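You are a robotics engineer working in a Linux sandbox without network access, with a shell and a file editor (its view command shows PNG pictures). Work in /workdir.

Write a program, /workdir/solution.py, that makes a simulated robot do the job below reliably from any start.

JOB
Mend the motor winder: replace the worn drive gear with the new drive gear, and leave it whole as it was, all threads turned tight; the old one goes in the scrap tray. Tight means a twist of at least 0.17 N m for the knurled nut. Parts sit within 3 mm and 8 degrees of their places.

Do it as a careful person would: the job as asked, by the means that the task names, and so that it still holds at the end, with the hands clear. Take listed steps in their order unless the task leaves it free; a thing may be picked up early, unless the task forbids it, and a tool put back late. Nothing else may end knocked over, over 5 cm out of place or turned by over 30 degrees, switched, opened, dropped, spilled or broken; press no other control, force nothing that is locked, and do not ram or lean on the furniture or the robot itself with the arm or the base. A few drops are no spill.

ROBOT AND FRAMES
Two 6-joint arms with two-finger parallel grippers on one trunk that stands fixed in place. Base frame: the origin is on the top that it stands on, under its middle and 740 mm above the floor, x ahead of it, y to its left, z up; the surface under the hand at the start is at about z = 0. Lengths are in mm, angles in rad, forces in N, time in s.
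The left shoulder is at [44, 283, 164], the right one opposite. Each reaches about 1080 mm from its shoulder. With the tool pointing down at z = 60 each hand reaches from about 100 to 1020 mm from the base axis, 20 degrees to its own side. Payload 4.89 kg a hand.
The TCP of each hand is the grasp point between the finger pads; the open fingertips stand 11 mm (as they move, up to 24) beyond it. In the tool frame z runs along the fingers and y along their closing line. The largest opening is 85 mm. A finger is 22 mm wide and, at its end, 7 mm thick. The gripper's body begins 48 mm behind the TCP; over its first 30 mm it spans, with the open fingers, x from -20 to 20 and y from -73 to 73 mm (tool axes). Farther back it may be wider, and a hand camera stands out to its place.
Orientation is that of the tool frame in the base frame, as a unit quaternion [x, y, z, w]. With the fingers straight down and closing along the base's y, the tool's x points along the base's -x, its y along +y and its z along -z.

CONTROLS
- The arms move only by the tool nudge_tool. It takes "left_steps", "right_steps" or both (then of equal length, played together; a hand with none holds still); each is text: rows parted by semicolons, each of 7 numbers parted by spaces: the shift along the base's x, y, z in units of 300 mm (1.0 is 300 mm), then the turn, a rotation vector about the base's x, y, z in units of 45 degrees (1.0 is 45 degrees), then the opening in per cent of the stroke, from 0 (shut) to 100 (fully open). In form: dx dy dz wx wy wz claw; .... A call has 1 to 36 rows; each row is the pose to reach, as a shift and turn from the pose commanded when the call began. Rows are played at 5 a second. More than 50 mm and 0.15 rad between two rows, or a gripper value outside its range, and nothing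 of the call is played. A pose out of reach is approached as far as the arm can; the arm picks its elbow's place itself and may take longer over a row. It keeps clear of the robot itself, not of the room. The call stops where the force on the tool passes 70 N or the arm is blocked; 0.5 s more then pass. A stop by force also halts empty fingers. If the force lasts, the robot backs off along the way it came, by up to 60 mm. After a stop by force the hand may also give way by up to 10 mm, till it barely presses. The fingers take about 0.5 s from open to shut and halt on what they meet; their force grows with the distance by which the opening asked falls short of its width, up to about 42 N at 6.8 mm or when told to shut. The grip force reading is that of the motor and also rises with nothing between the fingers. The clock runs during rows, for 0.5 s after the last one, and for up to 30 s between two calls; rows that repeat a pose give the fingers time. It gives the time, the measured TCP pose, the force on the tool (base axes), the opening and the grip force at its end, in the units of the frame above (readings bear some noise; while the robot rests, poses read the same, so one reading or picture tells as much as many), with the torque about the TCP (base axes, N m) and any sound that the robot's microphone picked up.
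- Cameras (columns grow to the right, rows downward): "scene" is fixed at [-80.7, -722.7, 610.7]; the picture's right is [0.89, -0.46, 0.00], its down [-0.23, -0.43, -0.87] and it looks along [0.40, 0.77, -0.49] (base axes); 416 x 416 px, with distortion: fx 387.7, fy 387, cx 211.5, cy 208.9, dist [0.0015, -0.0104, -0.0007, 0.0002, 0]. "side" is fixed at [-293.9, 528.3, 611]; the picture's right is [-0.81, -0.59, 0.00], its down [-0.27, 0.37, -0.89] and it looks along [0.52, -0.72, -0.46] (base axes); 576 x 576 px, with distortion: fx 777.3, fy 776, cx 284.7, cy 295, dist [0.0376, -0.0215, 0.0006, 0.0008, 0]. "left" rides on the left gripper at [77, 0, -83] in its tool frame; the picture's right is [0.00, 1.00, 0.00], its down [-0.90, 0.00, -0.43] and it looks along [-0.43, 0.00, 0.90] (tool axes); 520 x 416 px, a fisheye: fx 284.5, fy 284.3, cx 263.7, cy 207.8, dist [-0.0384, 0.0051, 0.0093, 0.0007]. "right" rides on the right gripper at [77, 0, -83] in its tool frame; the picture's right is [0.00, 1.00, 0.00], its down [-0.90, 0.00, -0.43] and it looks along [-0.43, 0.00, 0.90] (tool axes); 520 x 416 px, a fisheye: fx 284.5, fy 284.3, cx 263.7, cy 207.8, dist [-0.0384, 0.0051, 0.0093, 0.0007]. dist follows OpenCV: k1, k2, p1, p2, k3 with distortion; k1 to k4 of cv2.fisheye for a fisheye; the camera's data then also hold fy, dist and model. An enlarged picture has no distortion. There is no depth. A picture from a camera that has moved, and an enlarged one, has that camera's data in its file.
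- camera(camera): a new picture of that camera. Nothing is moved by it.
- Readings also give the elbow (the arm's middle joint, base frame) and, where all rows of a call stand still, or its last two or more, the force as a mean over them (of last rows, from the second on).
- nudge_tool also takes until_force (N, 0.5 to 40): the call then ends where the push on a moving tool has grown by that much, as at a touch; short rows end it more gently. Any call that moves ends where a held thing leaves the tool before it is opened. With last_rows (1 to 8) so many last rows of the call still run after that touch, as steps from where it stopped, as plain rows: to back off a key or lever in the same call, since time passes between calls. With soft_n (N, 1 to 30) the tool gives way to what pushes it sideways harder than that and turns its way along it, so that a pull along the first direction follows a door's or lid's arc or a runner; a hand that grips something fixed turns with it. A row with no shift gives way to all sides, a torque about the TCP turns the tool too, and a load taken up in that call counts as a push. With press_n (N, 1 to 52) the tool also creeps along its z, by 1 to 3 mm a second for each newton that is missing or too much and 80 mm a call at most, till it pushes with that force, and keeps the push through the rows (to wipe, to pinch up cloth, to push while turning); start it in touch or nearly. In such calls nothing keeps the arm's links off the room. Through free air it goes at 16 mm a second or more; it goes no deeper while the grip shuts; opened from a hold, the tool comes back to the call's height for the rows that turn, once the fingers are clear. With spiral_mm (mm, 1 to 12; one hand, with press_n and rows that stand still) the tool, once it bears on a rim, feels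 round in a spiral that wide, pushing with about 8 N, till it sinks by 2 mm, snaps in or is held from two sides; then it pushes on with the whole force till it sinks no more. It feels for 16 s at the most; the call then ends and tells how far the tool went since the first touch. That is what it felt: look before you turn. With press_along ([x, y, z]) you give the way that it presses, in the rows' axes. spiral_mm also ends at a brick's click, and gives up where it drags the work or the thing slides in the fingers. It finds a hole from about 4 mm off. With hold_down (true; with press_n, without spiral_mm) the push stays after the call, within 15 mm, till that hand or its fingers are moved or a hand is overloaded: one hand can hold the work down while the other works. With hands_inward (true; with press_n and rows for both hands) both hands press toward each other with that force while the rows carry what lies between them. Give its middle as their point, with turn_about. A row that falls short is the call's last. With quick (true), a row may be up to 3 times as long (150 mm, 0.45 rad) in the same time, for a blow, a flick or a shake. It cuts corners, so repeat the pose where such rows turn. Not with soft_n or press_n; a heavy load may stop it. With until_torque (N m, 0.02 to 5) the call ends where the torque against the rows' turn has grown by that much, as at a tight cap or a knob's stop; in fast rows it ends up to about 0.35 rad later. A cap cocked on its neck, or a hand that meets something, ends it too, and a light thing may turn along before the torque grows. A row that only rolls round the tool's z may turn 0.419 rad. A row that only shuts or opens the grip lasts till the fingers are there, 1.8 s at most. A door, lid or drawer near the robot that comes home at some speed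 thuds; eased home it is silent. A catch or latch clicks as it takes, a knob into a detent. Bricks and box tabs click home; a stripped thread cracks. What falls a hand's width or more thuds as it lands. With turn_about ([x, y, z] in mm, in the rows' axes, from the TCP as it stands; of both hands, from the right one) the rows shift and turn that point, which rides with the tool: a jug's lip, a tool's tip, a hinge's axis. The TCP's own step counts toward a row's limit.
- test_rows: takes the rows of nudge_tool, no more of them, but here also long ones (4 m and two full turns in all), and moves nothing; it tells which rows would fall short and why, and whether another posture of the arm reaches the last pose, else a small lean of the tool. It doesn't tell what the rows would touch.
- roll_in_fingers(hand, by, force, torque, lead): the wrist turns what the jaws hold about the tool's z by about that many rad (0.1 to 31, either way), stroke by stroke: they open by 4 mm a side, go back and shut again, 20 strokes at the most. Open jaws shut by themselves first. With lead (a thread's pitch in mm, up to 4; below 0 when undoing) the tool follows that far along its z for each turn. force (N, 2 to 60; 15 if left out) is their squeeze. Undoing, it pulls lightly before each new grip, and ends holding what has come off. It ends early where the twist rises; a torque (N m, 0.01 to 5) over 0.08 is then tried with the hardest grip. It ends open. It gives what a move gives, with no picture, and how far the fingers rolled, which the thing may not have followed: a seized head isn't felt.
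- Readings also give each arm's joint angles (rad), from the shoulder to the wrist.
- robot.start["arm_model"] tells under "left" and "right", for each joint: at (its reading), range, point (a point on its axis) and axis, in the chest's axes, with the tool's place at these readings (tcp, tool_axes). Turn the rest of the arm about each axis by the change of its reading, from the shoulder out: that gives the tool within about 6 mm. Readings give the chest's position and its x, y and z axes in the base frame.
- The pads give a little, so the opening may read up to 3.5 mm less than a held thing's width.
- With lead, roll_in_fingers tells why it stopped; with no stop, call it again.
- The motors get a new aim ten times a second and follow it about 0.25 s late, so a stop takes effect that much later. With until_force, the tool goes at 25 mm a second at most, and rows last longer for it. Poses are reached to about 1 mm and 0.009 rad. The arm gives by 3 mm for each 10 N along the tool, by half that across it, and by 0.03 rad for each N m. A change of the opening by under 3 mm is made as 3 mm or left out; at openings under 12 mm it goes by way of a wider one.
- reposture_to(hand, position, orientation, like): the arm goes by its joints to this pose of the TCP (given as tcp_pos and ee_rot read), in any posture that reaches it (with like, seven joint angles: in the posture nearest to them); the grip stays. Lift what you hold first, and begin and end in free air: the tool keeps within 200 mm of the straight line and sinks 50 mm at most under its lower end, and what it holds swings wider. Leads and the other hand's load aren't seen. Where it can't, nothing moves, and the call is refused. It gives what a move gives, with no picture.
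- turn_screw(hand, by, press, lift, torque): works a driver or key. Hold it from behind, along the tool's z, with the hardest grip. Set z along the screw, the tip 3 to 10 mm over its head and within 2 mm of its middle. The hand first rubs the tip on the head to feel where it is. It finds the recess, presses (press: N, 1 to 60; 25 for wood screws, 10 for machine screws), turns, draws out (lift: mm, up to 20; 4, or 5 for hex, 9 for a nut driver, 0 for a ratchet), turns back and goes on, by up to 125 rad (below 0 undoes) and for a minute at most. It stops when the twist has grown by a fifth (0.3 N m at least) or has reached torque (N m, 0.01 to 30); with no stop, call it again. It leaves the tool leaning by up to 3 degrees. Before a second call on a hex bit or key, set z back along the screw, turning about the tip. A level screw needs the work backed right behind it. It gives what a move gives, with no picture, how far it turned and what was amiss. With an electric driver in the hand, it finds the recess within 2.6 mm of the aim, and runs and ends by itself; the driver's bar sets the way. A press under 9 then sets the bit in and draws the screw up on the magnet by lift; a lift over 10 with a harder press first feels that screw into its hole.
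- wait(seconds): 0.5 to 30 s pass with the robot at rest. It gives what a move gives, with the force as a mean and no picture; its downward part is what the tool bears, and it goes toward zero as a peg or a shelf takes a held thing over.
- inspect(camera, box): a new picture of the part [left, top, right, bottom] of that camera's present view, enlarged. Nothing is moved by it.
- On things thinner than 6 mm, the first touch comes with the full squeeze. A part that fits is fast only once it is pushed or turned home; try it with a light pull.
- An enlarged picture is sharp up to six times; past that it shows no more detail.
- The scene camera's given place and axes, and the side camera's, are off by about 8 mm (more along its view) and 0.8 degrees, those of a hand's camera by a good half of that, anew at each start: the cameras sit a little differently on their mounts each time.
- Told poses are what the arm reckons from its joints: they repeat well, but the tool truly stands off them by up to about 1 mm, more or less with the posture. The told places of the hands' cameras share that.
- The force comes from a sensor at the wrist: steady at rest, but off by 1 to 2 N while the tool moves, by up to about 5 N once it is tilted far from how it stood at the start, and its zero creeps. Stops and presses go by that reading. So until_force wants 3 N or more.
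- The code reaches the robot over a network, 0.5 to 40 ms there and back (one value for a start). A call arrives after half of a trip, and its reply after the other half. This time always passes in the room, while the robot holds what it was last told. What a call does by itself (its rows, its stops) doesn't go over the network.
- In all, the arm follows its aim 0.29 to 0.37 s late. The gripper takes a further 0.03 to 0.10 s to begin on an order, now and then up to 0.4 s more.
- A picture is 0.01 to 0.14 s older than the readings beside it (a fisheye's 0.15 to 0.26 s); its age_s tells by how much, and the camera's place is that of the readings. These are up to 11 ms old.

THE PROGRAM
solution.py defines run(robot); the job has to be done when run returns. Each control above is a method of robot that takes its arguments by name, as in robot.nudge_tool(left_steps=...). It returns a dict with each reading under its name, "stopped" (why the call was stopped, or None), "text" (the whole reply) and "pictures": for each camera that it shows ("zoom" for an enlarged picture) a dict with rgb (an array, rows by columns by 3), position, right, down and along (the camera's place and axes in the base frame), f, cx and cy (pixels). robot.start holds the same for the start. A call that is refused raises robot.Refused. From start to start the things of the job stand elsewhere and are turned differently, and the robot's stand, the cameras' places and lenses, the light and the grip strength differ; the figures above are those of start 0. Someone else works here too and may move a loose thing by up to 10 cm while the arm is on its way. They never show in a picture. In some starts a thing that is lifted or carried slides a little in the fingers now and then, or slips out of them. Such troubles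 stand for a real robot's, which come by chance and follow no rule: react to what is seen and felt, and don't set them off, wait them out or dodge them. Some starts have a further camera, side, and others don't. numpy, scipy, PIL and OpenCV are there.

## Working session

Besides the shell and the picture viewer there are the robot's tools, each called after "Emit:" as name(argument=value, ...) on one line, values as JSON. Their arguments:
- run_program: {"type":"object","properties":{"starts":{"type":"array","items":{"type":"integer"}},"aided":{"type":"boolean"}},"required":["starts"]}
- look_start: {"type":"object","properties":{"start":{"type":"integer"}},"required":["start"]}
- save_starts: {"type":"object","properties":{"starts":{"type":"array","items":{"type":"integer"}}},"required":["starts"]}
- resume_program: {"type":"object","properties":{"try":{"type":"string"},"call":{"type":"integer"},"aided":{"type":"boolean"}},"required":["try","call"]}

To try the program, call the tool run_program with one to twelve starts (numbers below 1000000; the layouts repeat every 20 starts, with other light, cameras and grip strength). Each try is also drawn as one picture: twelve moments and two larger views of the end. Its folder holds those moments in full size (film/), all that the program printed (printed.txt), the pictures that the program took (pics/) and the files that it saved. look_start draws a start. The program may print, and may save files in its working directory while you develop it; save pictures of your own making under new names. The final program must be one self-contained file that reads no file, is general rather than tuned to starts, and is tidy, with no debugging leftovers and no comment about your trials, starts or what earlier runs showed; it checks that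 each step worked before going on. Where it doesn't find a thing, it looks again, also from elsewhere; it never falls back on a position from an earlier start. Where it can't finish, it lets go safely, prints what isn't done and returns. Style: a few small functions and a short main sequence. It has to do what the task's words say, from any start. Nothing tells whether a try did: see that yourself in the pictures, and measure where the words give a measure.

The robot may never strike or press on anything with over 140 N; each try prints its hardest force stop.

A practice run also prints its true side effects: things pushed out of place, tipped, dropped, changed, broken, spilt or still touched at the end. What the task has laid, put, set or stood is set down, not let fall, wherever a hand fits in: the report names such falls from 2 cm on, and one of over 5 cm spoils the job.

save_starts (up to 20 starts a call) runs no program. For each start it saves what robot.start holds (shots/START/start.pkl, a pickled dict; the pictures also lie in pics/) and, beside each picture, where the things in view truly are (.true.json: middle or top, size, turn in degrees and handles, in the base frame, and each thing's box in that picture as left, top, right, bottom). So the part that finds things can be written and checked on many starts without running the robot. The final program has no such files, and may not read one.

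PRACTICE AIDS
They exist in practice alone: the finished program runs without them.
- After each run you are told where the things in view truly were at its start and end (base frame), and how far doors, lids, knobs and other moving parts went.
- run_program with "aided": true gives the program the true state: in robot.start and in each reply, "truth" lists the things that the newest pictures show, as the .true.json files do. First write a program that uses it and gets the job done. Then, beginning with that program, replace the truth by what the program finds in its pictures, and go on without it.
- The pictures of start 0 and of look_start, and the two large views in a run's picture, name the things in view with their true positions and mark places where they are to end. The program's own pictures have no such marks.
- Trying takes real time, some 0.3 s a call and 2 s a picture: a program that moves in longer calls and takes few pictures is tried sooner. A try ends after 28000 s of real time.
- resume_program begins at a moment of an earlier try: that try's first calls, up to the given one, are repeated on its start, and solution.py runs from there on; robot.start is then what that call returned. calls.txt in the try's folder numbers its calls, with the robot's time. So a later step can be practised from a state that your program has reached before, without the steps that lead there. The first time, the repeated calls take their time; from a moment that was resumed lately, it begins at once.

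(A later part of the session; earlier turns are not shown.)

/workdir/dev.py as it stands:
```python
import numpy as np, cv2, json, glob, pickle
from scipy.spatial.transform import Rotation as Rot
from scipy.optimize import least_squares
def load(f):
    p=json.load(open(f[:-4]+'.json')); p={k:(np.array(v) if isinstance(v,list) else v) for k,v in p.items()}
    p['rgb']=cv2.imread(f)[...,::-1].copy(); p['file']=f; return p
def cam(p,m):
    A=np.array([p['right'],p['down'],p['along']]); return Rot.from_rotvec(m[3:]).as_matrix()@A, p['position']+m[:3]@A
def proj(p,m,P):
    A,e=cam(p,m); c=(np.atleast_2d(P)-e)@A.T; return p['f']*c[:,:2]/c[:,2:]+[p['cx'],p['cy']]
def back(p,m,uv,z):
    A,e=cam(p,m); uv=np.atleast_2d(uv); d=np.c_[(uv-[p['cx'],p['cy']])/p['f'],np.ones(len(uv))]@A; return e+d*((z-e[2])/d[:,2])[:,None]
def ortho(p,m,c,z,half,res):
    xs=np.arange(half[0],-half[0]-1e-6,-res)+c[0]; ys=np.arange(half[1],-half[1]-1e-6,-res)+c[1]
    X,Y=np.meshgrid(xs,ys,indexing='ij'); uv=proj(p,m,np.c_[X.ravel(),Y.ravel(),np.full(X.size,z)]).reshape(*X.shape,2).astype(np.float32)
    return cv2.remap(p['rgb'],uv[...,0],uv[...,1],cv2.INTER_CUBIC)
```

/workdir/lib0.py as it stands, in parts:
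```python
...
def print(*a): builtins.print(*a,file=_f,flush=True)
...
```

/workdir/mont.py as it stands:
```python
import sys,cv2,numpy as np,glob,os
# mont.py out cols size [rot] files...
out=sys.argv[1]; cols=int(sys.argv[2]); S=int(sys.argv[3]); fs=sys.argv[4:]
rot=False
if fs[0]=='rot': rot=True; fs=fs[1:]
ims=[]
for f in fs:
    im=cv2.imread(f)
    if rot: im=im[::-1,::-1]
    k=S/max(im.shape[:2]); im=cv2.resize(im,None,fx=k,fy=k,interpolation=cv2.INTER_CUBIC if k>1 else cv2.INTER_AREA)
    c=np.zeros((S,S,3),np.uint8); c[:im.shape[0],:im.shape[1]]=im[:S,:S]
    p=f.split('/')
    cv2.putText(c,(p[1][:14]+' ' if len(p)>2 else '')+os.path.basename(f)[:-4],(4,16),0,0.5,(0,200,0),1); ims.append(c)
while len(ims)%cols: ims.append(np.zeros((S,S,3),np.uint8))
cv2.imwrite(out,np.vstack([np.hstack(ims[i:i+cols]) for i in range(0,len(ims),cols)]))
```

View /workdir/m1.png

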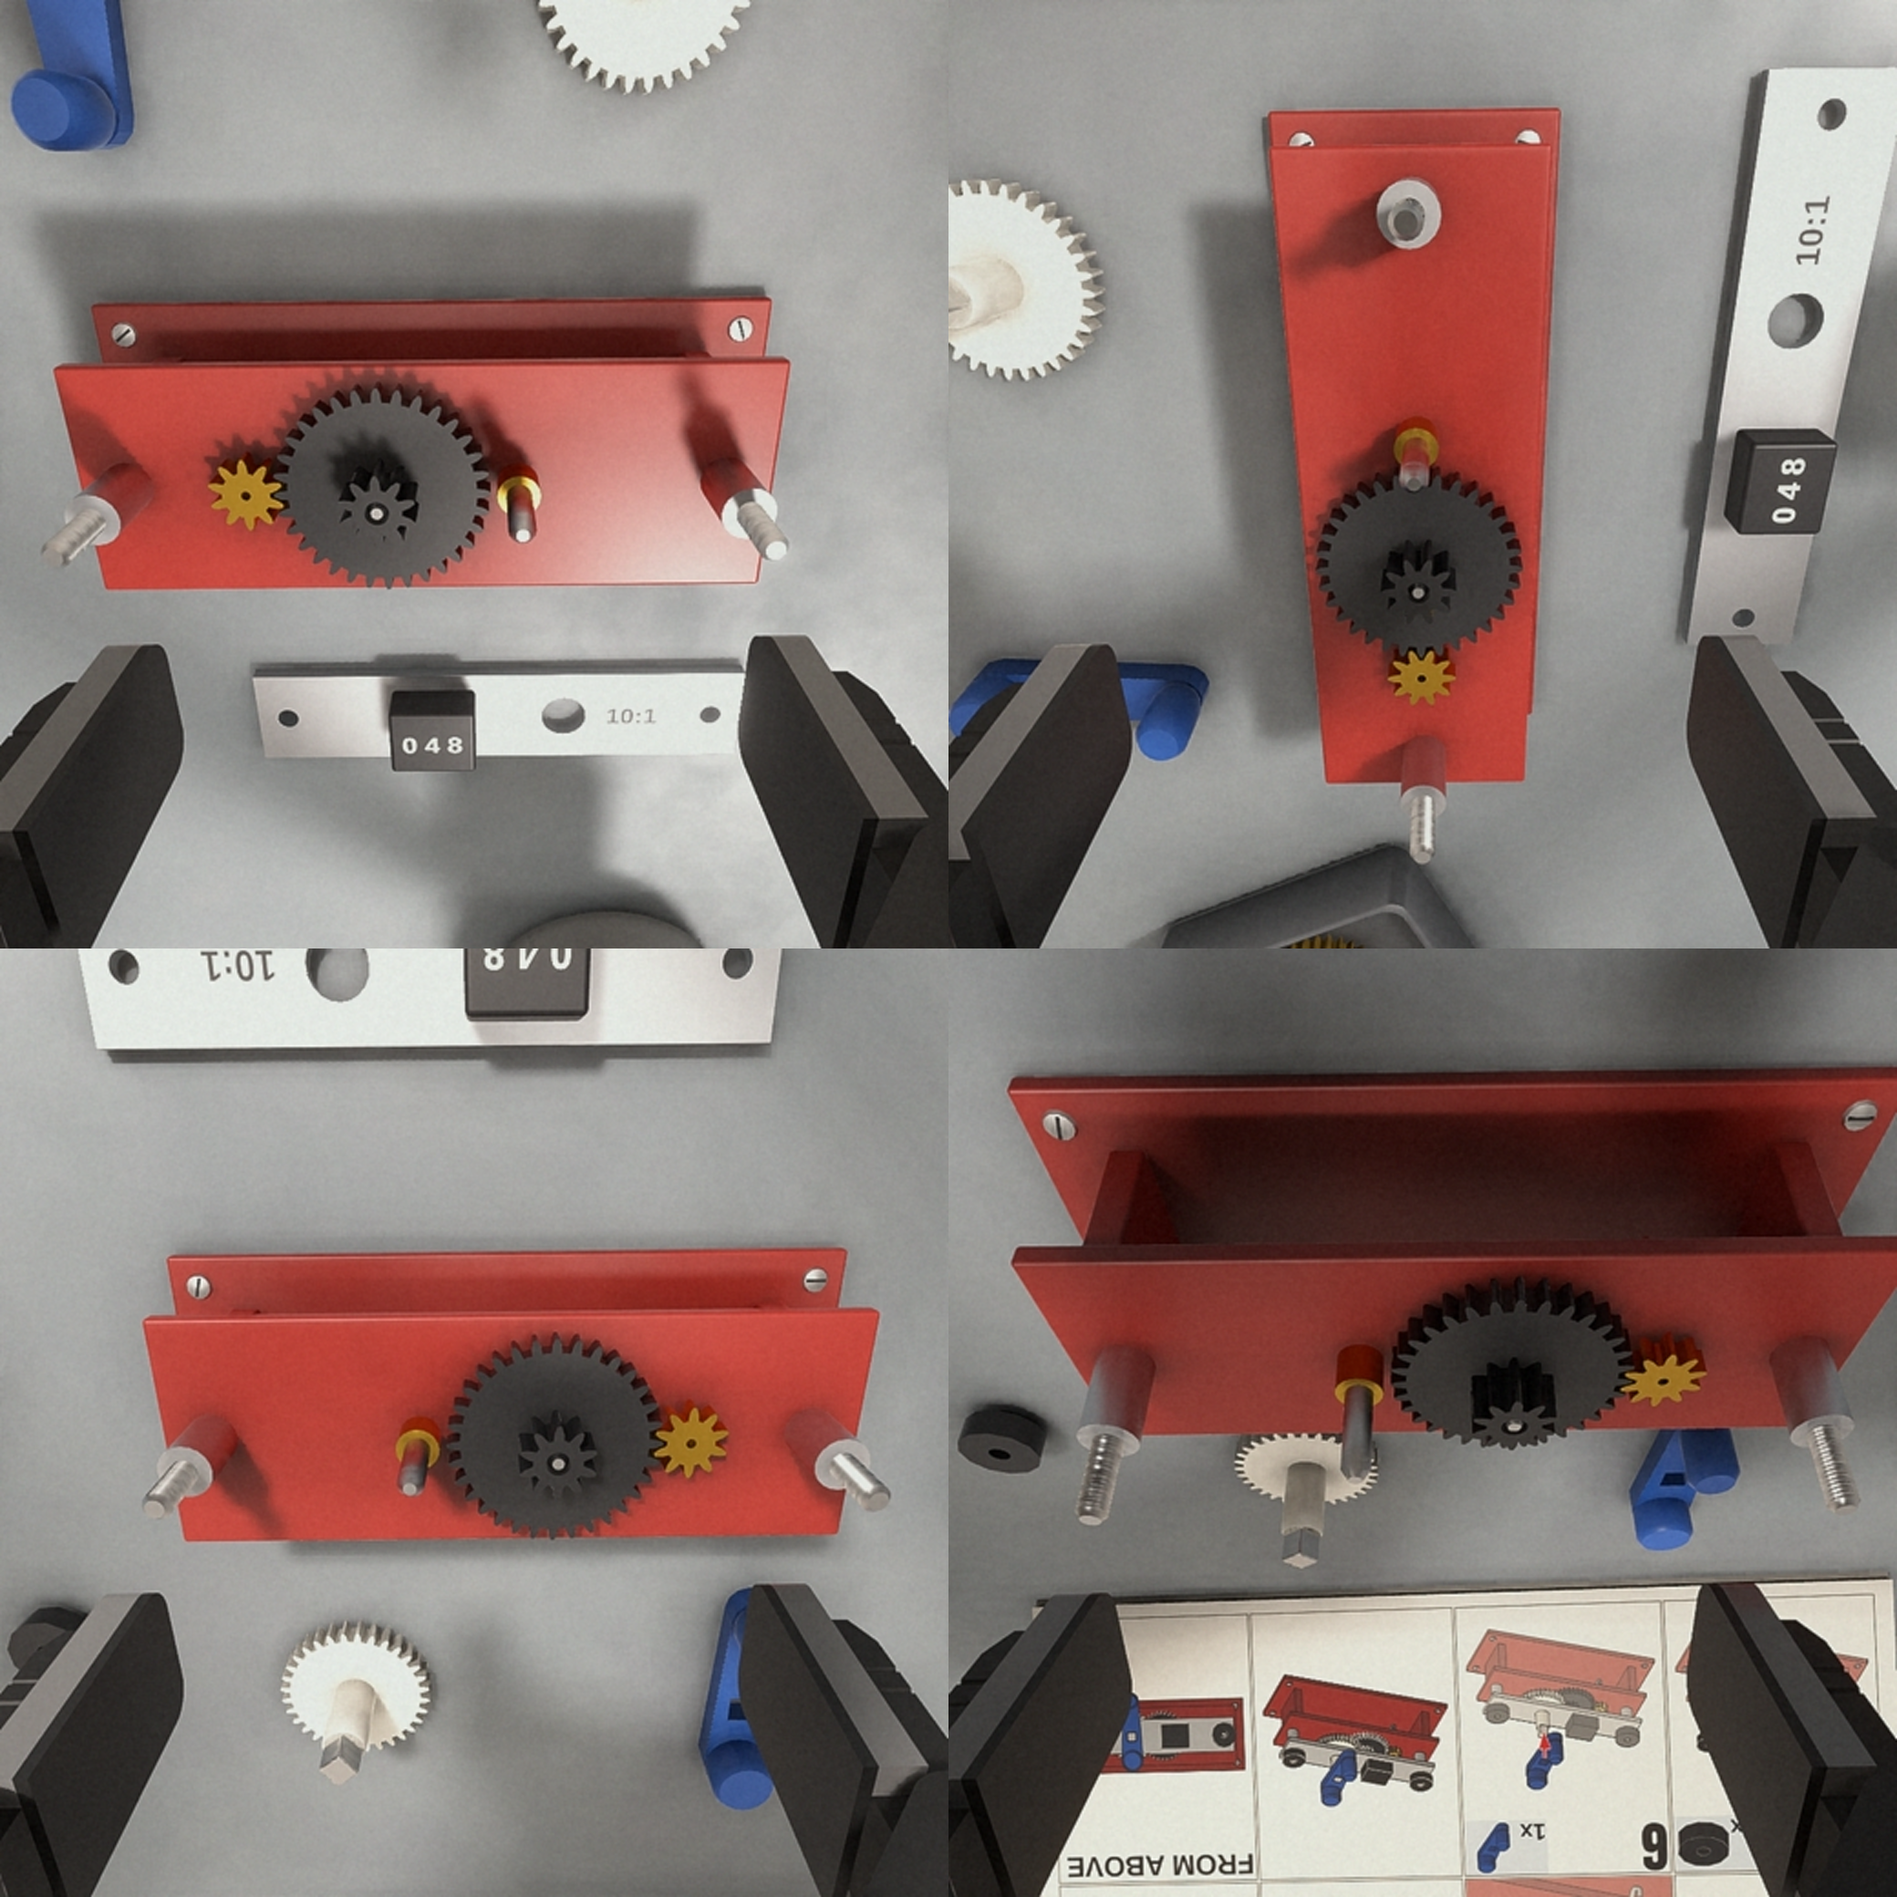

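```bash
cd /workdir; cat > ba0.py <<'E'
from dev import *
P='runs/008_start4/pics/%s_zoom.png'
obs={'218':((0,0),{'b++':(95,314),'b+-':(785,307),'s++':(127,342),'s+-':(754,335),'d++':(56,376),'d+-':(804,368),'d-+':(107,600),'d--':(772,592),'dg':(384,523),'pn':(250,505),'pin':(532,545),'st-':(790,560)}),
'220':((966,0),{'b+-':(1293,115),'b--':(1589,113),'d+-':(1295,152),'d--':(1579,151),'d++':(1350,796),'d-+':(1552,795),'dg':(1444,604),'pn':(1448,691),'pin':(1440,492),'st-':(1431,226),'st+':(1448,872)}),
'222':((0,966),{'b--':(171,1283),'b-+':(862,1275),'s--':(202,1310),'s-+':(831,1304),'d--':(147,1346),'d-+':(896,1338),'d+-':(189,1569),'d++':(854,1561),'dg':(568,1491),'pn':(704,1470),'pin':(417,1516),'st-':(158,1533),'st+':(894,1529)}),
'225':((966,966),{'b--':(1028,1111),'s--':(1079,1147),'s-+':(1895,1137),'d--':(1031,1286),'dg':(1542,1451),'pn':(1694,1407),'st-':(1111,1546),'st+':(1881,1532),'pin':(1382,1503)})}
names='bx by bz sx sy sz dx dy dz dgy dgz pny pnz piny pinz sty stz'.split()
x0=[35,88,5,28,80,6,28,82,46,10,65,42,54,-22,78,72,83]
def pt(n,v):
    d=dict(zip(names,v)); sg=lambda c:1 if c=='+' else -1
    if len(n)==3 and n[1] in'+-': return [sg(n[1])*d[n[0]+'x'],sg(n[2])*d[n[0]+'y'],d[n[0]+'z']]
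    if n[:2]=='st': return [0,sg(n[2])*d['sty'],d['stz']]
    return [0,d[n+'y'],d[n+'z']]
pics={k:load(P%k) for k in obs}
def res(x):
    r=[]
    for k,(o,d) in obs.items():
        for n,uv in d.items():
            uv=(np.array(uv)-o)*2080/1932/2-0.25
            r+=list(proj(pics[k],x[:6],Rot.from_euler('z',x[8]).apply(pt(n,x[9:]))+[x[6],x[7],0])[0]-uv)
    return np.r_[r,x[:3]/20]
s=least_squares(res,np.r_[np.zeros(6),252,60,0,x0],loss='soft_l1')
print(s.x[:9].round(4),dict(zip(names,s.x[9:].round(2).tolist())),np.std(s.fun))
E
python3 ba0.py;  python3 mont.py m1.png 3 640 runs/007_start4/pics/{017,025,027,091,099}_zoom.png runs/008_start4/pics/185_zoom.png
```

```text
[ 4.453200e+00  6.935800e+00 -1.610300e+00 -7.400000e-03 -2.000000e-03
 -8.400000e-03  2.511928e+02  5.972670e+01  7.400000e-03] {'bx': 35.24, 'by': 91.01, 'bz': 4.6, 'sx': 28.01, 'sy': 83.53, 'sz': 5.64, 'dx': 28.32, 'dy': 83.13, 'dz': 45.2, 'dgy': 10.05, 'dgz': 63.2, 'pny': 41.86, 'pnz': 52.45, 'piny': -21.64, 'pinz': 74.83, 'sty': 71.75, 'stz': 82.92} 0.598644645299054
```

View /workdir/m1.png

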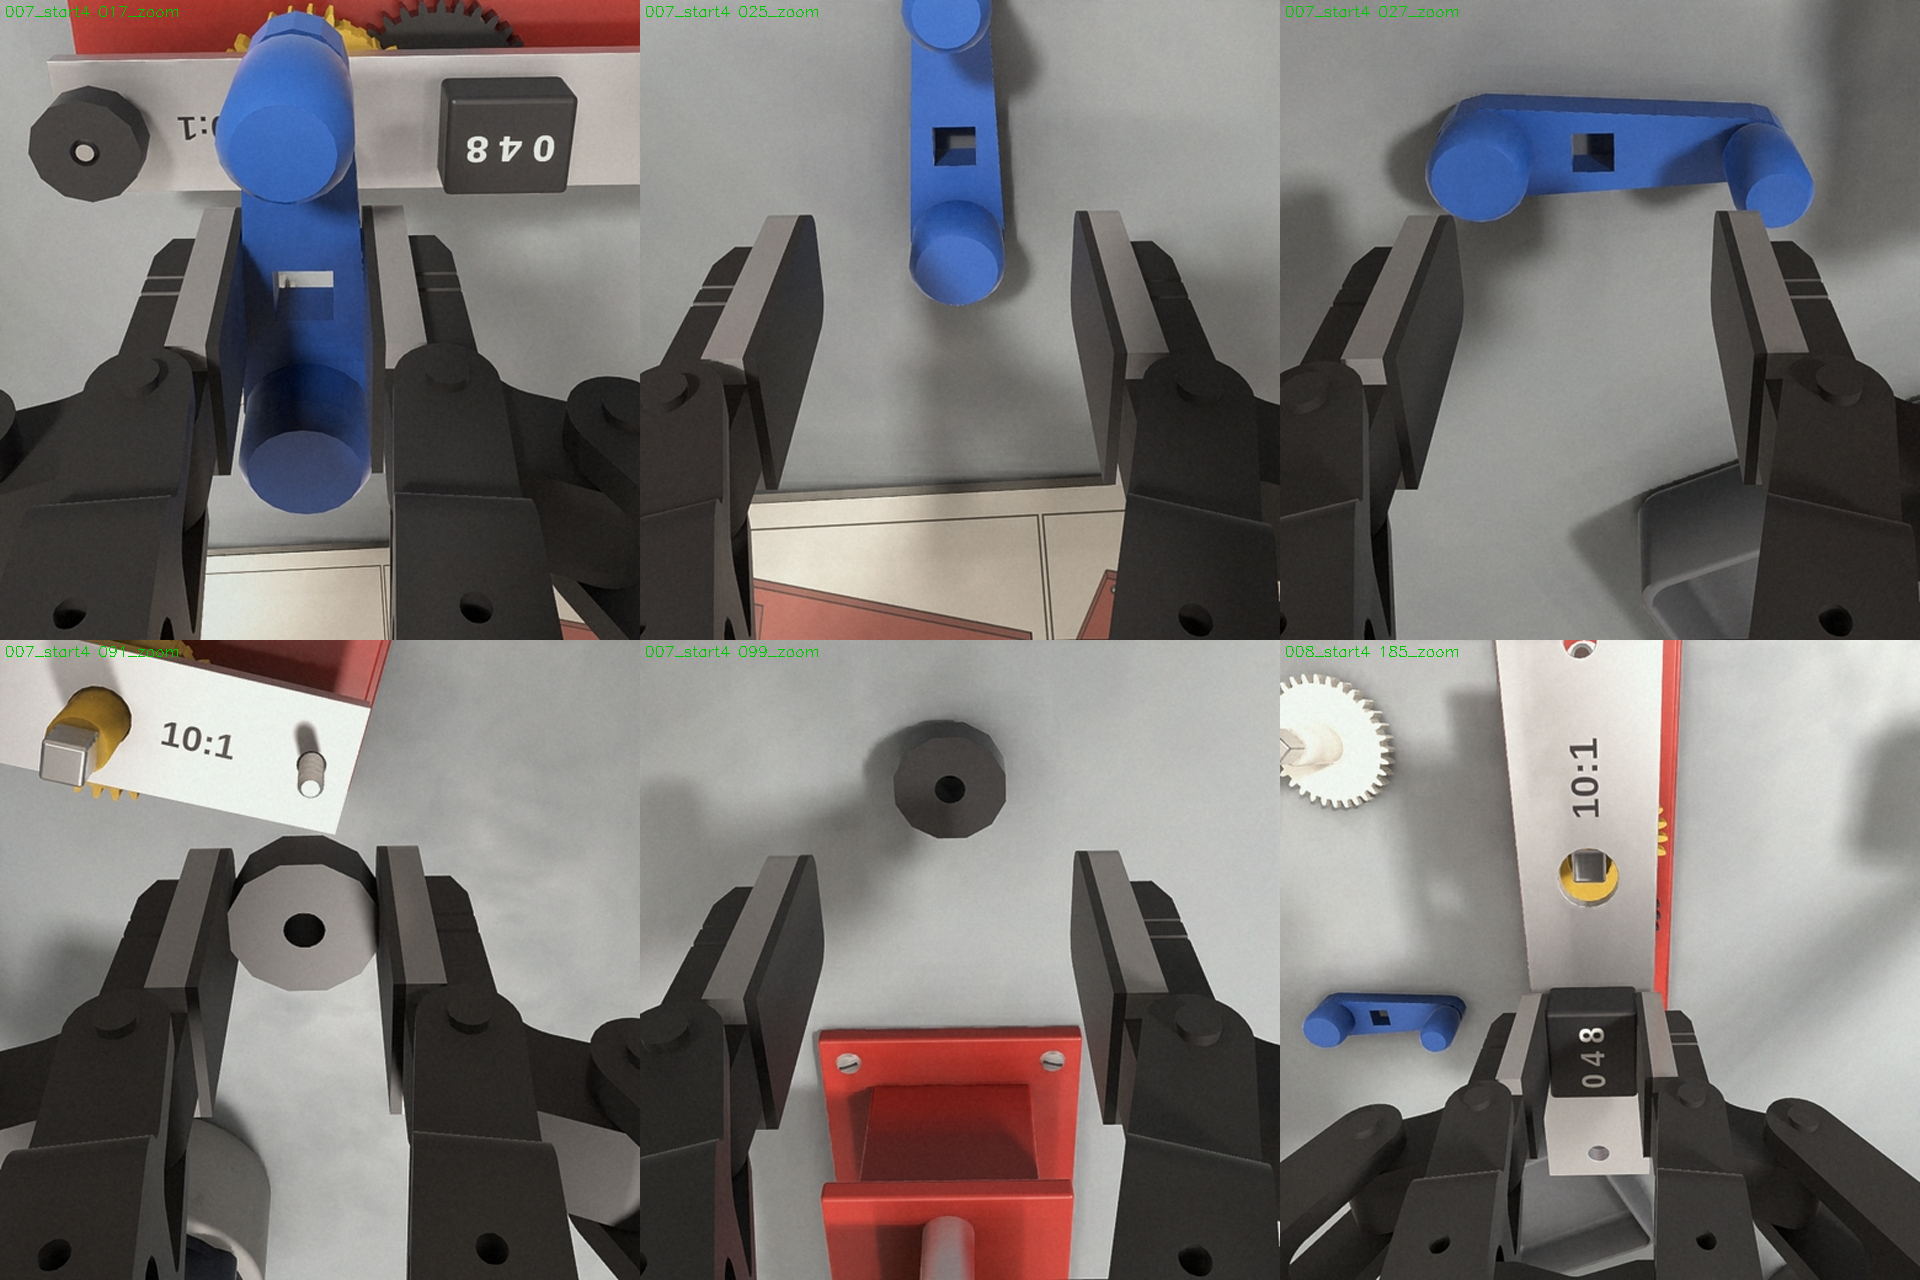

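```bash
cd /workdir; cat > geo.py <<'E'
from dev import *
def box(hx,hy,x=0,y=0): return np.array([[hx,hy],[-hx,hy],[-hx,-hy],[hx,-hy]])+[x,y]
def ring(r,x=0,y=0,n=24,ph=0):
    a=ph+np.arange(n)*2*np.pi/n; return np.c_[x+r*np.cos(a),y+r*np.sin(a)]
class Shape:
    def __init__(s,solids,loops,ns=None,step=2.0):
        s.solids=solids; P=[];T=[];s.ns=[];s.id=[]
        for i,(poly,z) in enumerate(loops):
            for j,(a,b) in enumerate(zip(poly,np.roll(poly,-1,0))):
                L=np.linalg.norm(b-a); n=ns[len(s.ns)] if ns else max(1,int(L/step)); s.ns.append(n)
                for f in (np.arange(n)+.5)/n: P.append([*(a+f*(b-a)),z]);T.append([*((b-a)/L),0]); s.id.append(i)
        s.P=np.array(P);s.T=np.array(T); s.id=np.array(s.id)
def hidden(P,eye,solids,m=0.25):
    h=np.zeros(len(P),bool); d=eye-P
    for poly,z0,z1 in solids:
        e=np.roll(poly,-1,0)-poly; n=np.c_[e[:,1],-e[:,0]]/np.linalg.norm(e,axis=1)[:,None]
        N=np.r_[np.c_[n,np.zeros(len(n))],[[0,0,1],[0,0,-1]]]; c=np.r_[(n*poly).sum(1),z1,-z0]-m
        num=c-P@N.T; den=d@N.T; den[np.abs(den)<1e-9]=1e-9; t=num/den
        h|=np.maximum(np.where(den<0,t,0).max(1),0)<np.minimum(np.where(den>0,t,1).min(1),1)
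    return h
def tf(pose,P): return Rot.from_rotvec(pose[3:]).apply(P)+pose[:3]
def find_edges(p,m,shape,pose,k,mask=None):
    if 'im' not in p: p['im']=cv2.GaussianBlur(p['rgb'].astype(np.float32),(0,0),0.8)
    A,e=cam(p,m); R=Rot.from_rotvec(pose[3:])
    vis=~hidden(shape.P,R.inv().apply(e-pose[:3]),shape.solids)
    uv=proj(p,m,tf(pose,shape.P)); t=proj(p,m,tf(pose,shape.P+.1*shape.T))-uv; n=np.c_[t[:,1],-t[:,0]]/np.linalg.norm(t,axis=1)[:,None]
    vis&=(uv>k+3).all(1)&(uv<520-k-3).all(1)
    if mask is not None: vis&=mask(uv)
    idx=np.where(vis)[0]; uv=uv[idx];n=n[idx]
    ts=np.arange(-k-2,k+3); g=(uv[:,None]+ts[None,:,None]*n[:,None]).astype(np.float32)
    prof=cv2.remap(p['im'],g[...,0],g[...,1],cv2.INTER_LINEAR); G=np.linalg.norm(prof[:,2:]-prof[:,:-2],axis=2)/2
    c=G[:,1:-1]; peak=(c>=G[:,:-2])&(c>=G[:,2:]); sc=np.where(peak,np.sqrt(c)*np.exp(-.5*(ts[2:-2]/(0.7*k+.5))**2),0)
    j=sc.argmax(1); r=np.arange(len(j)); a,b,cc=G[r,j],G[r,j+1],G[r,j+2]
    off=ts[2:-2][j]+0.5*(a-cc)/np.minimum(a-2*b+cc,-1e-6); w=np.where(sc[r,j]>0,np.clip((b-1.5)/6,0,1),0); off=np.where(w>0,off,0)
    return idx,uv+off[:,None]*n,n,w
def overlay(p,m,shape,pose,S=2,k=3):
    im=cv2.resize(p['rgb'],None,fx=S,fy=S,interpolation=cv2.INTER_CUBIC)
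    idx,q,n,w=find_edges(p,m,shape,pose,k); uv=proj(p,m,tf(pose,shape.P[idx])); r=np.abs(((uv-q)*n).sum(1))
    for u,rr,ww in zip(uv,r,w): cv2.circle(im,tuple(np.round((u+.5)*S-.5).astype(int).tolist()),1,(0,255,0) if rr<.7 and ww>.2 else (255,0,255),-1)
    return im
def grid(ims,cols,out='m1.png'):
    while len(ims)%cols: ims.append(0*ims[0])
    cv2.imwrite(out,np.vstack([np.hstack(ims[i:i+cols]) for i in range(0,len(ims),cols)])[...,::-1])
E
cat > fitw.py <<'E'
from geo import *
D0=dict(bx=35,by=91,bz=4.6,dx=28.2,dy=83,dz=45.3,db=41,sx=28,sy=83.5,sr=3.5,sz=5.5,cx=17,cy=82,cz=71,cb=66,nr=12.5,nz=84,ny=72,hr=3.3)
def winder(d,ns=None,full=True):
    base,deck,cov=box(d['bx'],d['by']),box(d['dx'],d['dy']),box(d['cx'],d['cy'])
    solids=[(base,0,d['bz']),(deck,d['db'],d['dz']),(box(22,4,0,70),0,42),(box(22,4,0,-70),0,42),(ring(26,0,10),46,54),(ring(8,0,72),45,66),(ring(8,0,-72),45,66),(ring(5,0,72),45,84),(ring(5,0,-72),45,84)]
    loops=[(base,0),(base,d['bz']),(deck,d['db']),(deck,d['dz'])]+[(ring(d['sr'],i*d['sx'],j*d['sy'],12),d['sz']) for i in(1,-1) for j in (1,-1)]
    nuts=[ring(d['nr'],0,j*d['ny'],12) for j in(1,-1)]
    if full:
        solids+=[(cov,d['cb'],d['cz']),(box(13,14,0,18),71,86),(ring(26,0,-22),55,64),(box(41,12,-5,-22),87,121)]+[(n,71,d['nz']) for n in nuts]
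        loops+=[(cov,d['cb']),(cov,d['cz'])]+[(n,z) for n in nuts for z in (d['cz'],d['nz'])]+[(ring(d['hr'],0,j*d['ny'],12),d['nz']) for j in(1,-1)]
    return Shape(solids,loops,ns)
def mask(uv): return uv[:,1]<335
if __name__=='__main__':
    pics=[(load('runs/007_start4/pics/%s_zoom.png'%n),True) for n in('003','006','008','010')]+[(load('runs/008_start4/pics/%s_zoom.png'%n),False) for n in('218','220','222','225')]
    names=[n for n in D0 if n not in('ny','cz')]; x=np.r_[4.2,6.9,-1.6,-.0074,-.002,-.002,251.2,59.7,0,0,[D0[n] for n in names]]
    ns={f:winder(D0,None,f).ns for f in(0,1)}
    def shp(x,f): return winder({**D0,**dict(zip(names,x[10:]))},ns[f],f)
    pose=lambda x:np.array([x[6],x[7],x[8],0,0,x[9]])
    for k in (6,4,3,2,2):
        E=[find_edges(p,x[:6],shp(x,f),pose(x),k,mask) for p,f in pics]
        def res(x):
            S={f:shp(x,f) for f in(0,1)}
            return np.concatenate([w*((proj(p,x[:6],tf(pose(x),S[f].P[i]))-q)*n).sum(1) for (p,f),(i,q,n,w) in zip(pics,E)]+[[x[9]*3000]])
        s=least_squares(res,x,loss='cauchy',f_scale=.25*k,x_scale='jac',max_nfev=8); x=s.x
        print(k,x[:10].round(4),np.median(np.abs(s.fun)))
    print(dict(zip(names,x[10:].round(2).tolist()))); np.save('m4.npy',x[:10])
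    grid([overlay(p,x[:6],shp(x,f),pose(x),S=2)[:760] for p,f in [pics[i] for i in (0,1,4,7)]],2)
E
python3 fitw.py
```

```text
6 [ 4.855200e+00  6.770200e+00 -2.565100e+00 -5.100000e-03 -4.000000e-04
 -1.300000e-02  2.511426e+02  5.975680e+01  3.888000e-01  0.000000e+00] 0.5722892001429567
4 [ 5.114400e+00  7.042300e+00 -2.863500e+00 -5.800000e-03  5.000000e-04
 -1.380000e-02  2.512186e+02  5.982110e+01  4.813000e-01  1.000000e-04] 0.3924612998769601
3 [ 5.134500e+00  7.362700e+00 -3.095300e+00 -6.800000e-03  5.000000e-04
 -1.370000e-02  2.512568e+02  5.984820e+01  5.968000e-01  2.000000e-04] 0.33465658847451235
2 [ 5.229400e+00  7.481600e+00 -3.131100e+00 -7.300000e-03  9.000000e-04
 -1.400000e-02  2.512812e+02  5.986490e+01  5.678000e-01 -3.000000e-04] 0.27856030065101783
2 [ 5.229400e+00  7.481600e+00 -3.131100e+00 -7.300000e-03  9.000000e-04
 -1.400000e-02  2.512812e+02  5.986490e+01  5.678000e-01 -3.000000e-04] 0.273311823606482
{'bx': 36.06, 'by': 92.24, 'bz': 4.01, 'dx': 28.92, 'dy': 83.67, 'dz': 45.18, 'db': 41.04, 'sx': 27.95, 'sy': 84.23, 'sr': 3.16, 'sz': 4.89, 'cx': 17.01, 'cy': 82.02, 'cb': 70.8, 'nr': 12.52, 'nz': 84.08, 'hr': 43549891.04}
```

View /workdir/m1.png

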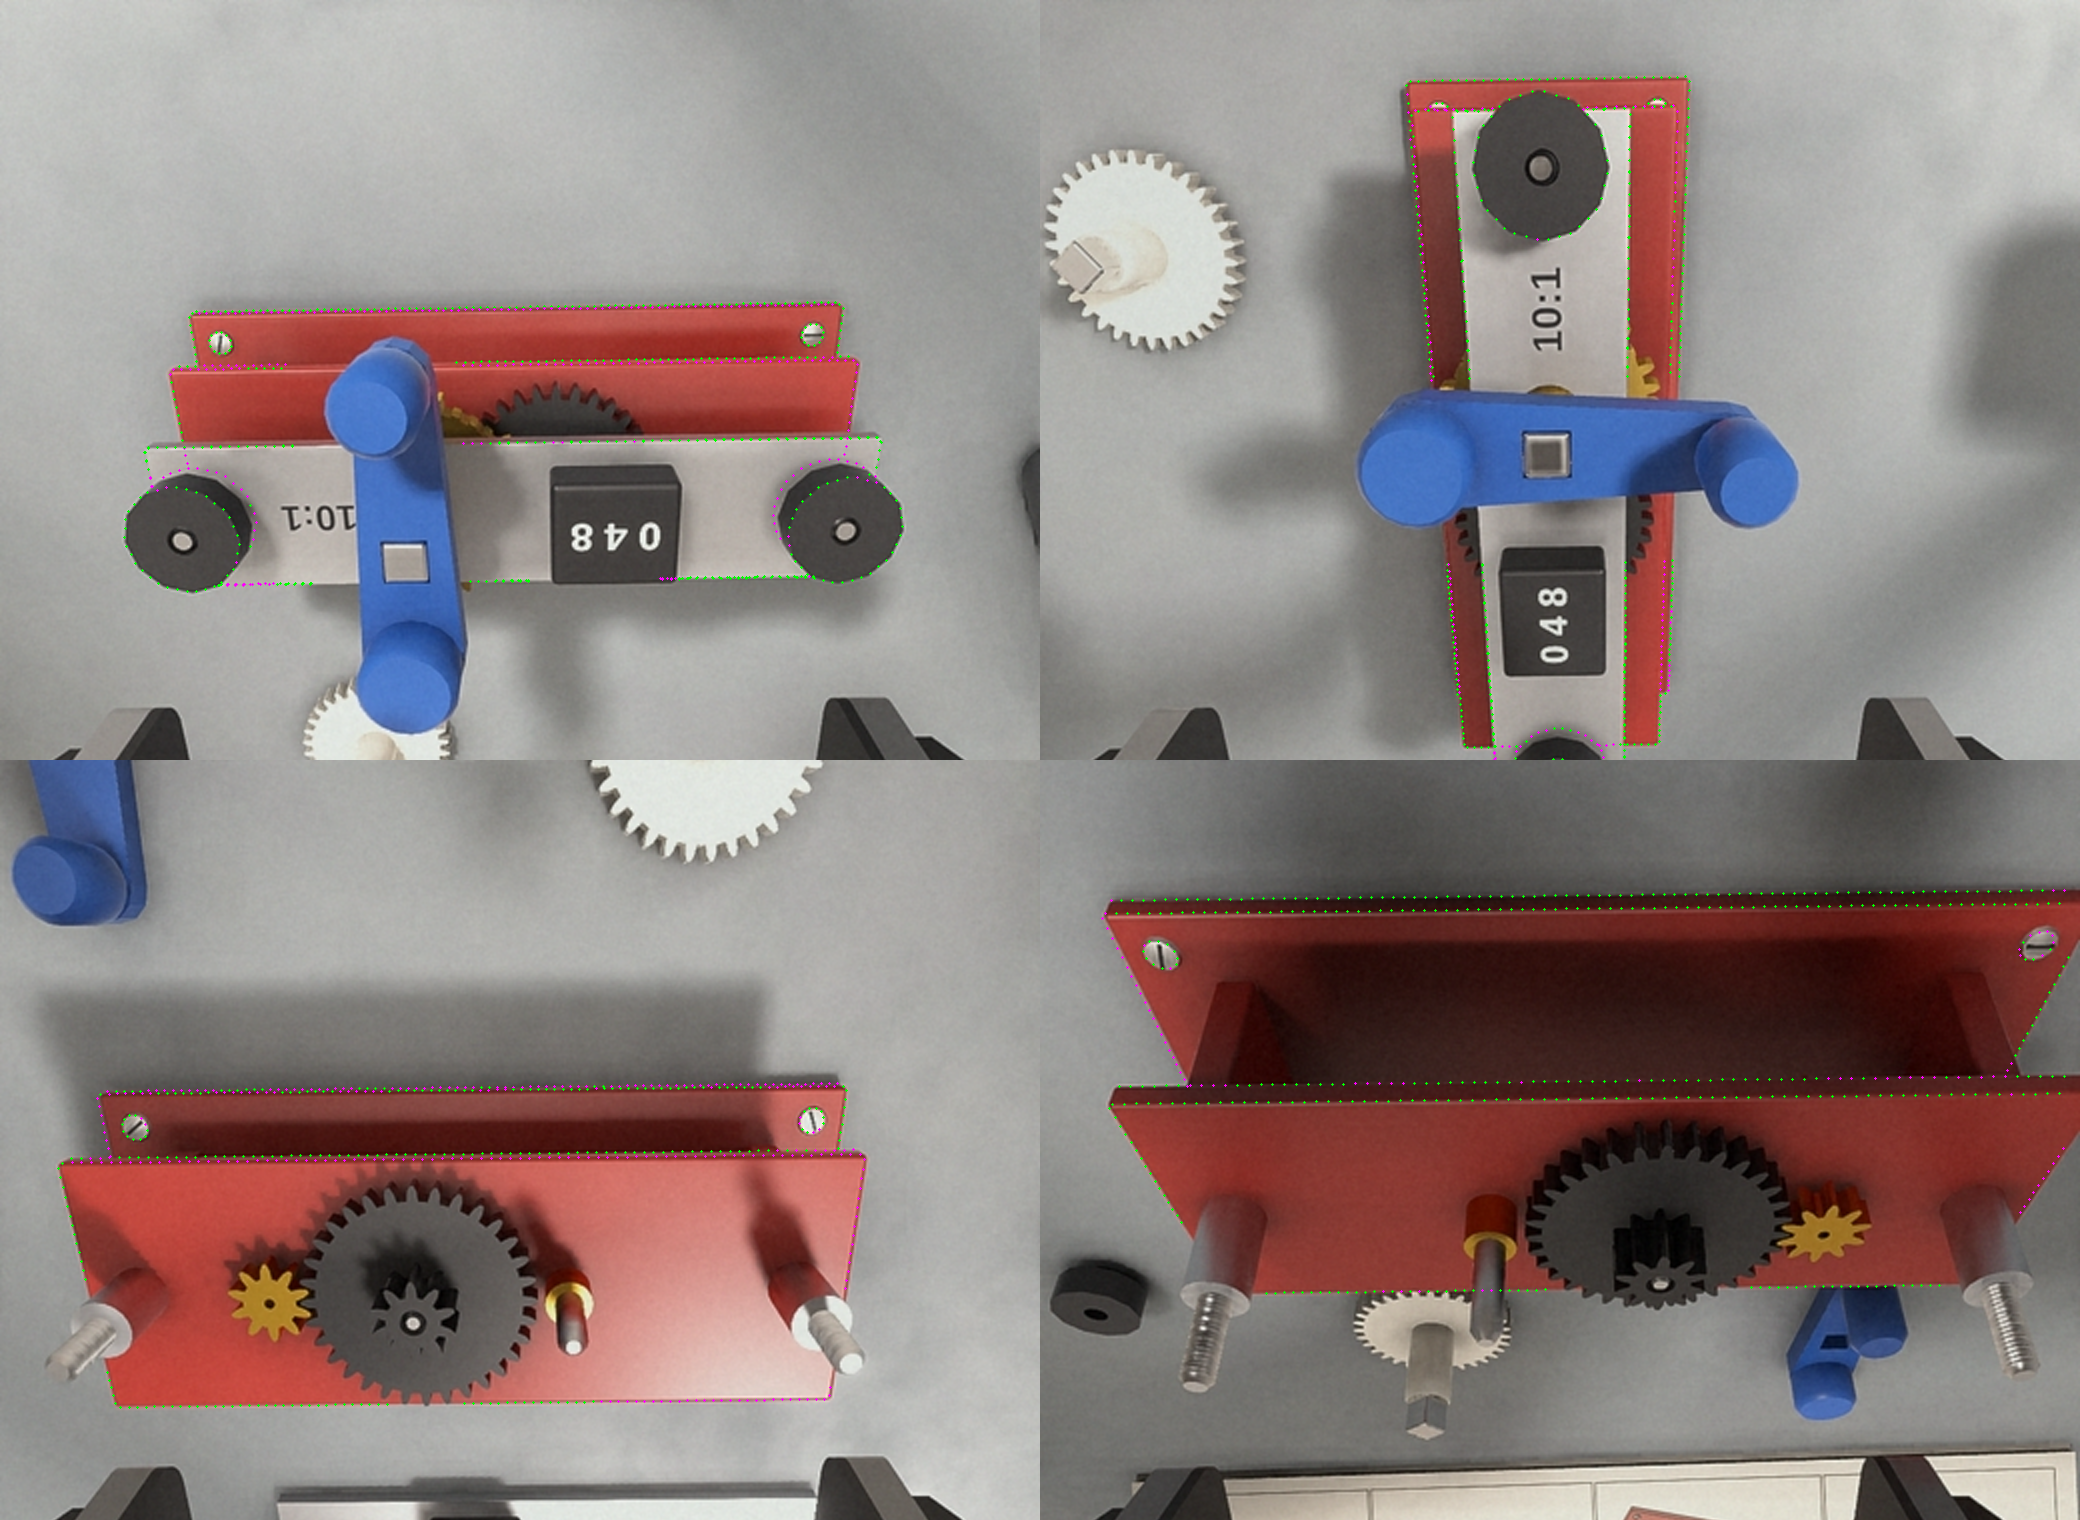

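```bash
cd /workdir; cat > o1.py <<'E'
from geo import *
m=np.load('m4.npy')[:6]
def O(f,c,z,half=45,res=.14):
    im=ortho(load('runs/%s_zoom.png'%f.replace('/','_start4/pics/')),m,c,z,(half,half),res).copy(); n=im.shape[0]
    for v in range(-40,41,10):
        u=int(round((half-v)/res)); 
        for w in range(-40,41,10): cv2.drawMarker(im,(u,int(round((half-w)/res))),(0,255,0) if v or w else (255,0,0),0,7)
    cv2.putText(im,f'{f} z={z}',(5,20),0,.6,(255,0,255),1); return im
grid([O('007/006',(251.3,37.9),98.5),O('007/006',(251.3,37.9),120.5),O('007/027',(369.5,140.5),10.5),
O('008/230',(361.5,8),8.5),O('008/230',(361.5,8),43.5),O('008/195',(149.5,41.5),5)],3)
E
python3 o1.py
```

```text
(no output)
```

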